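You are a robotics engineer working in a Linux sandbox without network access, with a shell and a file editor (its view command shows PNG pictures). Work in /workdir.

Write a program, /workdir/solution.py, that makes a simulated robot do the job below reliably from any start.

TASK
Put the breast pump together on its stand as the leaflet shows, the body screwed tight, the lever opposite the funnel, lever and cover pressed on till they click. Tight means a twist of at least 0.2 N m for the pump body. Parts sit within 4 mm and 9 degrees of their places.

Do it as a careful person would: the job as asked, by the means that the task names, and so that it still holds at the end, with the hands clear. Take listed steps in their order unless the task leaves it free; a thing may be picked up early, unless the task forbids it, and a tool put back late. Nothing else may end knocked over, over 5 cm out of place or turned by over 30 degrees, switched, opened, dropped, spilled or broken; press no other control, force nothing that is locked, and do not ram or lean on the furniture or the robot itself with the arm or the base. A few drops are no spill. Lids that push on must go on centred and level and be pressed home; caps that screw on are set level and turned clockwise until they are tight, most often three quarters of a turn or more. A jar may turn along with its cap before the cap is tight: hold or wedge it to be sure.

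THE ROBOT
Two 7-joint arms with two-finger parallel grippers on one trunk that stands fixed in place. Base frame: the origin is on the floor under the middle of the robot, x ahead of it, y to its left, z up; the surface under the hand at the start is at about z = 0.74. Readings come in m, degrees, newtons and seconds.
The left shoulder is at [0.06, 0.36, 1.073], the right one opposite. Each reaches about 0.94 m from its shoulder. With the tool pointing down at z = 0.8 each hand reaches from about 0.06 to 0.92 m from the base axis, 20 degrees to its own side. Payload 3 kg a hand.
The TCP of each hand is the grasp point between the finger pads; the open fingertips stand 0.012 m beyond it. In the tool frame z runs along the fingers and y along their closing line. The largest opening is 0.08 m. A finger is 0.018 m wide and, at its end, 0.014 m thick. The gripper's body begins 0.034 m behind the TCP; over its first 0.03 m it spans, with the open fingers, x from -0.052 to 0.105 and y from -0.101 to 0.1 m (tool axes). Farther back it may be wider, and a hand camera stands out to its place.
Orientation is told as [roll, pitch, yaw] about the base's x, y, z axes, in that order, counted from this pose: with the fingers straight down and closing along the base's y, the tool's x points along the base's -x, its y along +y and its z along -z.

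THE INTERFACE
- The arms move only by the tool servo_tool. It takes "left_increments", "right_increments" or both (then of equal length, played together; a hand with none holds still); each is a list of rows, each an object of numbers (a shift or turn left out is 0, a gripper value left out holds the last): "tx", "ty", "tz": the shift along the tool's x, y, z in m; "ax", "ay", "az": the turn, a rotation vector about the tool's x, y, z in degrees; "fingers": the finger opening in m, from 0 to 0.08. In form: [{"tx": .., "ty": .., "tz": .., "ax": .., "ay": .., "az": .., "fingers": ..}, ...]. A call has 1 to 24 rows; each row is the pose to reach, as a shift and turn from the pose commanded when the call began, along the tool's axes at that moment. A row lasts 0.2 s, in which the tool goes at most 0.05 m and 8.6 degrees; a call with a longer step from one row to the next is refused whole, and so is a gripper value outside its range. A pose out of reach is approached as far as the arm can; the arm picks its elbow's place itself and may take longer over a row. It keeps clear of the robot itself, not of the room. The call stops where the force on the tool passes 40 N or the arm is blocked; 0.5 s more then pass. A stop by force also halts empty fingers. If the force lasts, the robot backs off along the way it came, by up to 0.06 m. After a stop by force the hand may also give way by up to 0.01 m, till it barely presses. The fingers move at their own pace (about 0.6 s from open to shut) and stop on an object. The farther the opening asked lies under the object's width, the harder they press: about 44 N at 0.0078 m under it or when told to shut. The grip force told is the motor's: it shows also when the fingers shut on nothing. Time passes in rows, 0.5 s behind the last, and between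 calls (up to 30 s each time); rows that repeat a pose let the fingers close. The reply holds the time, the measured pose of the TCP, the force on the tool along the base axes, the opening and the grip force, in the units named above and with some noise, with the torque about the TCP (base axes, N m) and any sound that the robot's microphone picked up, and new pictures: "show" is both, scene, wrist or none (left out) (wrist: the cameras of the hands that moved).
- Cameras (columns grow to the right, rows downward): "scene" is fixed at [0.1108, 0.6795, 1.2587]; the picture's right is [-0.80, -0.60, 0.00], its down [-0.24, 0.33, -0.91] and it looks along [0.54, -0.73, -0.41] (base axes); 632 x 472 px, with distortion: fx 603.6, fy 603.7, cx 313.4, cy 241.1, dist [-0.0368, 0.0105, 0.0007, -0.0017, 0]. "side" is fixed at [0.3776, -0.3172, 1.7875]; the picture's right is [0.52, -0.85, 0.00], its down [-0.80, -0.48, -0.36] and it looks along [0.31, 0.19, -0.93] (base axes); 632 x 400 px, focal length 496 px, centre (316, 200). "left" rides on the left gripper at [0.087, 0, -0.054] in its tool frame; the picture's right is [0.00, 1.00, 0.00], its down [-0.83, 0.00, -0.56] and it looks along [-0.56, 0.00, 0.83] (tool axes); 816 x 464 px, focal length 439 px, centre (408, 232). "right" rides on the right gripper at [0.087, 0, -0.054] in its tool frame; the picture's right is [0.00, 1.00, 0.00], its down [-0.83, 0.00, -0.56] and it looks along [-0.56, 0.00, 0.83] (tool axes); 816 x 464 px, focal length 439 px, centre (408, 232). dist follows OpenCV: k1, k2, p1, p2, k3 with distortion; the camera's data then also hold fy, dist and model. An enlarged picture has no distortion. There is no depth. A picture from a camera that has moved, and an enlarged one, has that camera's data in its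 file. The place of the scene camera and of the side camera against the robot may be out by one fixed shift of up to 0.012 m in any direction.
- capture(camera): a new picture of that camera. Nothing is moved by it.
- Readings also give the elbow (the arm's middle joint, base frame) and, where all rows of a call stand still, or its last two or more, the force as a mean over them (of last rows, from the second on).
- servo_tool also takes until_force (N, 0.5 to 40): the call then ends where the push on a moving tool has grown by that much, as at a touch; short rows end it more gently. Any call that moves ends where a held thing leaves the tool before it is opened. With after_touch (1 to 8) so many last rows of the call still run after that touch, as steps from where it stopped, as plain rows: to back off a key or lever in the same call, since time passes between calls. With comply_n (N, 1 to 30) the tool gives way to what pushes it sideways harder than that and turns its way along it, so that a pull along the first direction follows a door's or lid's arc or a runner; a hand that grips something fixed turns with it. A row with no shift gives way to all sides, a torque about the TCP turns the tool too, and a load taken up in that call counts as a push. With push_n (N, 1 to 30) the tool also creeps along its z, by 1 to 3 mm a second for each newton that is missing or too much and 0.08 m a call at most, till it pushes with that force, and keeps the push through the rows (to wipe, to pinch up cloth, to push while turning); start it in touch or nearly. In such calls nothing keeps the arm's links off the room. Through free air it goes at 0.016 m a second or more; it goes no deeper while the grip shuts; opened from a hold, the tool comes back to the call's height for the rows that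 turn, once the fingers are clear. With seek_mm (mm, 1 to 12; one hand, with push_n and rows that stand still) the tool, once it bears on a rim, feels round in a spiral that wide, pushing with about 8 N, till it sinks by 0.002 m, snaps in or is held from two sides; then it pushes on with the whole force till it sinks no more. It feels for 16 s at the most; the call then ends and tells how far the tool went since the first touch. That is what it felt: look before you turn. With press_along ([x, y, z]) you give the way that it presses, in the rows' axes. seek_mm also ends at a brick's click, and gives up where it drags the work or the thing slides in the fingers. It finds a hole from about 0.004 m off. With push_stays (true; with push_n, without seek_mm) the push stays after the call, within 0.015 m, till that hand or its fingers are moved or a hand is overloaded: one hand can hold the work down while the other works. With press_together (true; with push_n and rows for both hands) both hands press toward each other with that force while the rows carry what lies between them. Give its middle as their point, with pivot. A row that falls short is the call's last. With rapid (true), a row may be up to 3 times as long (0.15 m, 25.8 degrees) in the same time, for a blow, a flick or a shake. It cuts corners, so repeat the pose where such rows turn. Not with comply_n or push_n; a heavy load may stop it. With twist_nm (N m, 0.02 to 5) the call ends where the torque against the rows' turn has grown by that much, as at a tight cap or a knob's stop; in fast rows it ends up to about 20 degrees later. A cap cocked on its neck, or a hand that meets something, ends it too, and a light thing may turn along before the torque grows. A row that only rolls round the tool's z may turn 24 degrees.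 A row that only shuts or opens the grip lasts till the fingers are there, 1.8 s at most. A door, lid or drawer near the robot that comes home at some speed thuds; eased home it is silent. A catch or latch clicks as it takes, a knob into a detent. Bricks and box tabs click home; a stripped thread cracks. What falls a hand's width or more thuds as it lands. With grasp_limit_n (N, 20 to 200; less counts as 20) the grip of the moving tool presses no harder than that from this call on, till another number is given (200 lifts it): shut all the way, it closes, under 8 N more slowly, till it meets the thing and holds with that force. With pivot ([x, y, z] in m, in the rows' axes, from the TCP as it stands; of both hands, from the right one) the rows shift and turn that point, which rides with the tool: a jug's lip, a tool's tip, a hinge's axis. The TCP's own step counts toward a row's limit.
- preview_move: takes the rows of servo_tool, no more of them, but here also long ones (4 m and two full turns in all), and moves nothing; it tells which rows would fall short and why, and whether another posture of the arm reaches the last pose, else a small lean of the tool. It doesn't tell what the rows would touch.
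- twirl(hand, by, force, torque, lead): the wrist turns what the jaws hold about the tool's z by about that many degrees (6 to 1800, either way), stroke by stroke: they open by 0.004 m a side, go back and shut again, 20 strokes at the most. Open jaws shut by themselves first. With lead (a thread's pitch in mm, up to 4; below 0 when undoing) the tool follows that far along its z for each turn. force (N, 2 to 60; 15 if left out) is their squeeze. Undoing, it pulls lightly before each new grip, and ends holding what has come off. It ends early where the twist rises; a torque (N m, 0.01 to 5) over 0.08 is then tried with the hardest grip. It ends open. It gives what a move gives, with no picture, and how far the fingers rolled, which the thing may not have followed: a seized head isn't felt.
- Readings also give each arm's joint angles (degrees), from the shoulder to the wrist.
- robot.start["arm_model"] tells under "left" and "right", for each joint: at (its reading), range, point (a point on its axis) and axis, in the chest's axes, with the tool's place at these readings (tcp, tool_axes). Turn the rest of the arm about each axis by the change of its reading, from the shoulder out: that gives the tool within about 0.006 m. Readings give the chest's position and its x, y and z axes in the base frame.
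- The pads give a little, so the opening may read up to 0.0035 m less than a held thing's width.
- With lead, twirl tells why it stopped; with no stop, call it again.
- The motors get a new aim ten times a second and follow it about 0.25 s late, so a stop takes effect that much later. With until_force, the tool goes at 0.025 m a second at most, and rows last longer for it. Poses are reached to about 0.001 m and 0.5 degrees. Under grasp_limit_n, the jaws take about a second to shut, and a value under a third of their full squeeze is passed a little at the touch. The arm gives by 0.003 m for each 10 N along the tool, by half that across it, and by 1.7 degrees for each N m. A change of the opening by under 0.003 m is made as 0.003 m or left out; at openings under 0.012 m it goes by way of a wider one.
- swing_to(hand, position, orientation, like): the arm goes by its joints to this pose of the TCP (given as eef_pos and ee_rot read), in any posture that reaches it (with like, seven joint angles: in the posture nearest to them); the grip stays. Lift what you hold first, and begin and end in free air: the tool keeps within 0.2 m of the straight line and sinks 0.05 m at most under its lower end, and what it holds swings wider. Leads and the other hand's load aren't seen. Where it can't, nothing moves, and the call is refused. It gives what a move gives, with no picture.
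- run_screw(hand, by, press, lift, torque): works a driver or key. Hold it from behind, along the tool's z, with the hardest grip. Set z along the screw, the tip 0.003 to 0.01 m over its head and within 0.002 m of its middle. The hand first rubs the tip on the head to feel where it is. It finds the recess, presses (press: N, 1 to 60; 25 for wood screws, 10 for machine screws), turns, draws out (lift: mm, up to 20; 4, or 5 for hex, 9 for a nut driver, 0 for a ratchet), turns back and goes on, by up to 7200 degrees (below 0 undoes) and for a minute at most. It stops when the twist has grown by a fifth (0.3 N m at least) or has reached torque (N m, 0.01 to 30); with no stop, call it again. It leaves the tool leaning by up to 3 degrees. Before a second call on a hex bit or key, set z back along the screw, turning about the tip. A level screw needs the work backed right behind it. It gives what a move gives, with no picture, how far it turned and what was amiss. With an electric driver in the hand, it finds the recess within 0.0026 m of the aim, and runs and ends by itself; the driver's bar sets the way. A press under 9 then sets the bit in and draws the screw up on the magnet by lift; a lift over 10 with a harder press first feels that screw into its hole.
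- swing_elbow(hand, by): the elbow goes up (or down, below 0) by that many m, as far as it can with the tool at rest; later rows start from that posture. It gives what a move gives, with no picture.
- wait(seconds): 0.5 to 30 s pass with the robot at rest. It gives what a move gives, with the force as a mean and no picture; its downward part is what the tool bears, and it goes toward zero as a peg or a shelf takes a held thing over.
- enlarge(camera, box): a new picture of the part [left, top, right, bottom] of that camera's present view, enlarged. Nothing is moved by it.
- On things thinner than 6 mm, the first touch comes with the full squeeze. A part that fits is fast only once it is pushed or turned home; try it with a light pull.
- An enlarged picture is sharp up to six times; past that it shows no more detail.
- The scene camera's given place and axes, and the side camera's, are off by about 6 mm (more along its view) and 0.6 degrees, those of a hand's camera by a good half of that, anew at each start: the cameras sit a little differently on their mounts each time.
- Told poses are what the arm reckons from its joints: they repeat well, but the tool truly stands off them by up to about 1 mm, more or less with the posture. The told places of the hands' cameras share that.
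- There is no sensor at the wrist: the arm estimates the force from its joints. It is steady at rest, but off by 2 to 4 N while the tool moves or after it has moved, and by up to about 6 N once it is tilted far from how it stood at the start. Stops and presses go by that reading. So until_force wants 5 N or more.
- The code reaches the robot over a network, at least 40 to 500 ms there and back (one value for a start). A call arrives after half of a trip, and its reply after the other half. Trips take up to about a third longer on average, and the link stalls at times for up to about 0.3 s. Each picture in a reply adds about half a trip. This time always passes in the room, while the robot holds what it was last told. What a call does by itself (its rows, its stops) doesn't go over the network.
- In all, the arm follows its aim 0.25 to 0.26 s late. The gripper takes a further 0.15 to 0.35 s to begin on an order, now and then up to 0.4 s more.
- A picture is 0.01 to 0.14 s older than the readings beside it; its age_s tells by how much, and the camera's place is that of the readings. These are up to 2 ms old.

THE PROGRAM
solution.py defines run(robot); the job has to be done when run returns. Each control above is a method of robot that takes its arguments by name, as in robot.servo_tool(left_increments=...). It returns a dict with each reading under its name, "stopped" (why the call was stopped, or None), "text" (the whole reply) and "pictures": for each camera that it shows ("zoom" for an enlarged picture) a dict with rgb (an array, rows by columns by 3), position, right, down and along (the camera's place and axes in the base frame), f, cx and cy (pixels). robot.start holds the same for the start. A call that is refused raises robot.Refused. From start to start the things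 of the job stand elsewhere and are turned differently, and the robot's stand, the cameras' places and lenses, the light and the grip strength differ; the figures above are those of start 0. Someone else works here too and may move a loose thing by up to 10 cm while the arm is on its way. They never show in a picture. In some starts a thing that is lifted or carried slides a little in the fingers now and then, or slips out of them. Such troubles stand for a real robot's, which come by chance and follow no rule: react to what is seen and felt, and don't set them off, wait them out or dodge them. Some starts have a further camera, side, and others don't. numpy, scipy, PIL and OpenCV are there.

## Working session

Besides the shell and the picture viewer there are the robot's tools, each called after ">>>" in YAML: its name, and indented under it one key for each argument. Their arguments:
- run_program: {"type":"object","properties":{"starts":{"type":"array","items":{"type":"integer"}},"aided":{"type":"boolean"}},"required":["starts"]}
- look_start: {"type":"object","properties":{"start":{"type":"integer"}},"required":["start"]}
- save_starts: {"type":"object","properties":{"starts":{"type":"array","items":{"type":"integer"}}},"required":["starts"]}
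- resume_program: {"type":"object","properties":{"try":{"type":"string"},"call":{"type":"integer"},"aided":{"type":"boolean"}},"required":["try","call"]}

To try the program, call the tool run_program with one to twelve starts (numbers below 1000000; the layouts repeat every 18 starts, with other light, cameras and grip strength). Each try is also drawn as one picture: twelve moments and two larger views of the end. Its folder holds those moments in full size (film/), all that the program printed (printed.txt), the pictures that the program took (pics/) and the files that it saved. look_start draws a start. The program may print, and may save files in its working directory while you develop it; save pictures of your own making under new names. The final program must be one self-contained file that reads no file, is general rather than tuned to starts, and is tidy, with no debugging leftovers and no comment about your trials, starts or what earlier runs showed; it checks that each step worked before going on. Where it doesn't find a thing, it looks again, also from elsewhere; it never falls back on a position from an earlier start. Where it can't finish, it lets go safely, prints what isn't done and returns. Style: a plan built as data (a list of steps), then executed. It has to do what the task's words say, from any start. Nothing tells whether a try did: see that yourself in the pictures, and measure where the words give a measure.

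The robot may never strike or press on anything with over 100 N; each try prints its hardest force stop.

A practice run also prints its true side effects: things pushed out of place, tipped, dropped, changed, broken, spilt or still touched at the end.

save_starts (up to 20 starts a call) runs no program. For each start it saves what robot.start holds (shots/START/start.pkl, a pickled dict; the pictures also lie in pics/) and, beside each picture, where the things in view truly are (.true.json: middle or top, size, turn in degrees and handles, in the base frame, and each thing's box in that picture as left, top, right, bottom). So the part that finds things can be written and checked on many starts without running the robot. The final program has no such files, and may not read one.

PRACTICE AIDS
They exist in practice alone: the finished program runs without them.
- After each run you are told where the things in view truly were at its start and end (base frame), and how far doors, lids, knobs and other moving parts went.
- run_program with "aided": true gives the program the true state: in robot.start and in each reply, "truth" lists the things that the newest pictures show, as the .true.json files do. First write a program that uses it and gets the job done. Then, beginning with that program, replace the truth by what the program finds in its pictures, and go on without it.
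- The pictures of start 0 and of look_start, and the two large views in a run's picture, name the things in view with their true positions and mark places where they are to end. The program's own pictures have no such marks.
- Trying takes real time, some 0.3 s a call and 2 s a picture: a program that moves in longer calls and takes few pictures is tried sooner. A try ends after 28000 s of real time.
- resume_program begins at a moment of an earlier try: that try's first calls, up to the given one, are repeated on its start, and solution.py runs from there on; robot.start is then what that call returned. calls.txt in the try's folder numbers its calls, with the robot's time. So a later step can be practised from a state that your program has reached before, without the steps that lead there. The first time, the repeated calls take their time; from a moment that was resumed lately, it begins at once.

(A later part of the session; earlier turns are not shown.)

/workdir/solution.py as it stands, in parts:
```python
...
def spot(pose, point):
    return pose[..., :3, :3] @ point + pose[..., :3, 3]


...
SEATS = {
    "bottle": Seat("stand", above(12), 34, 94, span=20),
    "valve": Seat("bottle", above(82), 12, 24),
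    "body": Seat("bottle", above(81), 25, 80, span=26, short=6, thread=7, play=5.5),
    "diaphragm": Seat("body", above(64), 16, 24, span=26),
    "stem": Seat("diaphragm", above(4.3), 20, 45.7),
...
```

View /workdir/tmp/a.png

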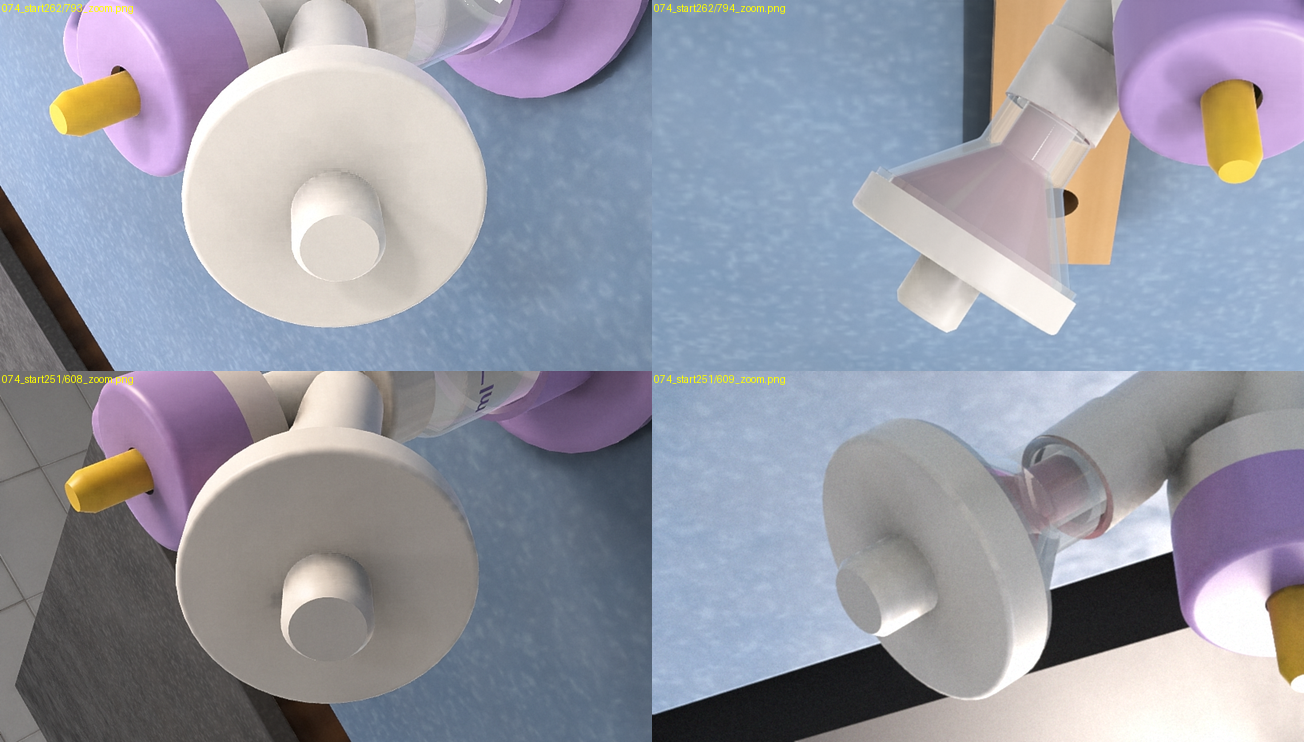

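```bash
cd /workdir && grep -n -E "SOCKET|SPOUT|^SEAT|'funnel'|\"funnel\"|'cover'|\"cover\"" solution.py | head -30; sed -n '/^PLAN/,$p' solution.py
```

```text
356:    "funnel": Shape([Lathe([(7.4, 0), (8.5, 0), (9.8, 2), (9.8, 18), (12.5, 18), (12.5, 30.5), (27.9, 51), (29.9, 51),
360:    "cover": Shape([Lathe([(28.5, 0), (31, 0), (31, 9), (30, 10), (9, 10), (9, 22), (7.5, 24), (0, 24), (0, 7),
941:    "funnel": [Band(56.5, 55.8, seat=0, depths=(8.5,)), Band(52, 59.8, cost=1.2), Band(20, 25),
944:    "cover": [Band(17, 18, seat=15, depths=(5.5, 7.5)), Band(20, 18, cost=0.3), Band(7, 62, cost=0.5, depths=(7, 9.5))],
1680:SEATS = {
1687:    "funnel": Seat("body", PORT @ above(-18), 18, 59, span=40, play=6.5, slanted=True),
1688:    "cushion": Seat("funnel", above(14), 45, 44, span=36, short=7, slanted=True),
1689:    "cover": Seat("funnel", above(53), 6, 24, clicks=True, slanted=True),
1742:        return self.goal(name) @ (SAG if name == "funnel" else above(SEATS[name].thread * (name not in self.pump)))
1809:                    for place in (self.home("funnel"), self.goal("funnel"))]
2101:        body, choices, staying = self.things[name], [], (*FIXTURES, "cushion", "cover")
2175:    (Assembly.insert, "funnel"),
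2177:    (Assembly.insert, "cover"),
2178:    (Assembly.straighten, "cover"),
PLAN = [
    (Assembly.set_out, "stand"),
    (Assembly.insert, "bottle"),
    (Assembly.insert, "valve"),
    (Assembly.insert, "body"),
    (Assembly.screw, "body"),
    (Assembly.face, "body"),
    (Assembly.insert, "diaphragm"),
    (Assembly.insert, "stem"),
    (Assembly.insert, "lever"),
    (Assembly.insert, "funnel"),
    (Assembly.insert, "cushion"),
    (Assembly.insert, "cover"),
    (Assembly.straighten, "cover"),
]
ATTEMPTS = 8
SETBACKS = (Setback, ValueError, LookupError)  # the last two arise when a picture leaves a fit without data


def carry_out(job, plan):
    """Works through the plan, going back to any part that has come off again. Returns the steps left undone."""
    done, setbacks, attempts = 0, 0, [0] * len(plan)
    while done < len(plan) and attempts[done] < ATTEMPTS:
        attempts[done] += 1
        try:
            job.get_ready(setbacks)
            done = next((k for k in range(done) if plan[k][1] not in job.pump), done)
            action, name = plan[done]
            action(job, name)
            done, setbacks = done + 1, 0
        except SETBACKS as setback:
            print(f"Setback: {setback}")
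            setbacks += 1
    return plan[done:]


def run(robot):
    job = Assembly(robot)
    undone = carry_out(job, PLAN)
    with suppress(*SETBACKS):
        if undone:
            job.step_back()
        job.clear_away()
    if undone:
        print("Not done:", ", ".join(f"{action.__name__} {name}" for action, name in undone))
    else:
        print("The pump is put together.")
```

```bash
cd /workdir && grep -n -E "^(PORT|SAG) " solution.py; grep -n -A32 "def straighten" solution.py; python3 - <<'E'
import numpy as np, solution as s
np.set_printoptions(suppress=True,precision=1)
F=s.SEATS['funnel']; C=s.SEATS['cover']
fp=[v for v in vars(F).values() if isinstance(v,np.ndarray)][0]
print('axis elevation',np.degrees(np.arcsin(fp[2,2])))
for nm,P in (('nominal',fp),('sag',fp@s.SAG)):
    print(nm,'funnel mid',1e3*s.spot(P,np.array([0,0,0.0295])),'cover mid',1e3*s.spot(P,np.array([0,0,0.065])))
E
```

```text
331:PORT = frame(np.array([52, 0, 69.2]) * MM) @ turn(Y, 45)
1691:SAG = frame(np.array([1.3, 0, 19.1]) * MM) @ turn(Y, 5.5) @ above(-18)  # the funnel's play in the port
2122:    def straighten(self, name):
2123-        """Sets the pump upright if the work on the port has left it wedged aslant in its stand."""
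2124-        bottle, holder = self.things["bottle"], self.fitter.other
2125-        for _ in range(4):
2126-            if angle(bottle.pose[:3, 2], Z) < 2.2:
2127-                return
2128-            self.travel(self.fitter, self.rest(self.fitter))
2129-            self.back_up(self.fitter, self.fitter.joints)
2130-            self.push(holder, -Z, LIGHT_PUSH, holder.force, 3 * MM)
2131-            holder.slide(above(-1.5) @ upright(bottle.pose) @ inv(bottle.pose) @ holder.aim, 2 * MM)
2132-            self.unbrace(holder)
2133-            self.review(name, self.hover(name, self.hands))
2134-        raise Setback("the pump leans in its stand")
2135-
2136-    # -------------------------------------------------------------- after a setback, and at the end
2137-
2138-    def step_back(self):
2139-        """Lets go of the pump and draws both hands back. A part that is carried stays in its hand."""
2140-        for hand in sorted(self.hands, key=lambda hand: hand.load is not None):
2141-            hand.slide(hand.tool, 5 * MM)
2142-            if hand.girth and (hand.load is None or hand.load in self.built()):
2143-                hand.let_go(0.12, min(hand.width + 0.018, 0.08))
2144-            else:
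2145-                hand.draw_back(0.06)
2146-
2147-    def get_ready(self, setbacks):
2148-        """After a setback, finds everything anew; but a part that is still in the hand first gets another try."""
2149-        for hand in self.hands:
2150-            hand.busy = False
2151-        if setbacks:
2152-            self.step_back()
2153-        if not self.surveyed or (setbacks and not (self.holder() and setbacks % 2)):
2154-            if self.holder():
axis elevation 45.0
nominal funnel mid [60.1  0.  77.3] cover mid [ 85.2   0.  102.4]
sag funnel mid [62.6  0.  76.4] cover mid [90.  0. 99.]
```

```bash
cd /workdir && md5sum solution.py runs/07[24]_start*/solution.py | awk '{print $1}' | sort | uniq -c; for d in runs/07[24]_start*; do echo "$(basename $d): $(tr '\n' '|' < $d/printed.txt | sed 's/Setback: //g' | cut -c1-420)"; done
```

```text
     25 a8d49d3560ba86a0cb947b836e3b6a1a
072_start239: the left hand didn't get hold of a part|The pump is put together.|
072_start240: The pump is put together.|
072_start241: The pump is put together.|
072_start242: The pump is put together.|
072_start243: The pump is put together.|
072_start244: the left hand met something on its way to a part|The pump is put together.|
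072_start245: The pump is put together.|
072_start246: The pump is put together.|
072_start247: The pump is put together.|
072_start248: The pump is put together.|
072_start249: the cushion caught on its way in|the cushion caught on its way in|The pump is put together.|
072_start250: the cushion caught on its way in|the funnel has come off the pump|the funnel isn't on the pump|the left hand met something on its way to a part|the left hand met something on its way to a part|the left arm was stopped: stopped in row 4 (left hand): the arm was blocked (hand on something outside); the commanded pose is now the measured one|the part in the hand can't be made out|the right arm was stopped: stopped in ro
074_start251: The pump is put together.|
074_start252: the lever has slipped out of the fingers|the lever has slipped out of the fingers|The pump is put together.|
074_start253: the body has slipped out of the fingers|the funnel has slipped out of the fingers|the right arm was stopped: out of reach|the right arm was stopped: out of reach|The pump is put together.|
074_start254: the left hand didn't get hold of a part|The pump is put together.|
074_start255: The pump is put together.|
074_start256: The pump is put together.|
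074_start257: The pump is put together.|
074_start258: the left hand didn't get hold of a part|The pump is put together.|
074_start259: the left hand didn't get hold of a part|The pump is put together.|
074_start260: the cushion has slipped out of the fingers|The pump is put together.|
074_start261: the right hand didn't get hold of a part|The pump is put together.|
074_start262: the left hand didn't get hold of a part|the cushion has slipped out of the fingers|The pump is put together.|
```

```bash
cd /workdir && cut -c1-200 runs/072_start250/printed.txt
```

```text
Setback: the cushion caught on its way in
Setback: the funnel has come off the pump
Setback: the funnel isn't on the pump
Setback: the left hand met something on its way to a part
Setback: the left hand met something on its way to a part
Setback: the left arm was stopped: stopped in row 4 (left hand): the arm was blocked (hand on something outside); the commanded pose is now the measured one
Setback: the part in the hand can't be made out
Setback: the right arm was stopped: stopped in row 1 (right hand): the force on the tool passed its limit at 49 N (the readings are from after the stop); the commanded pose is now the measured one
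The pump is put together.
```

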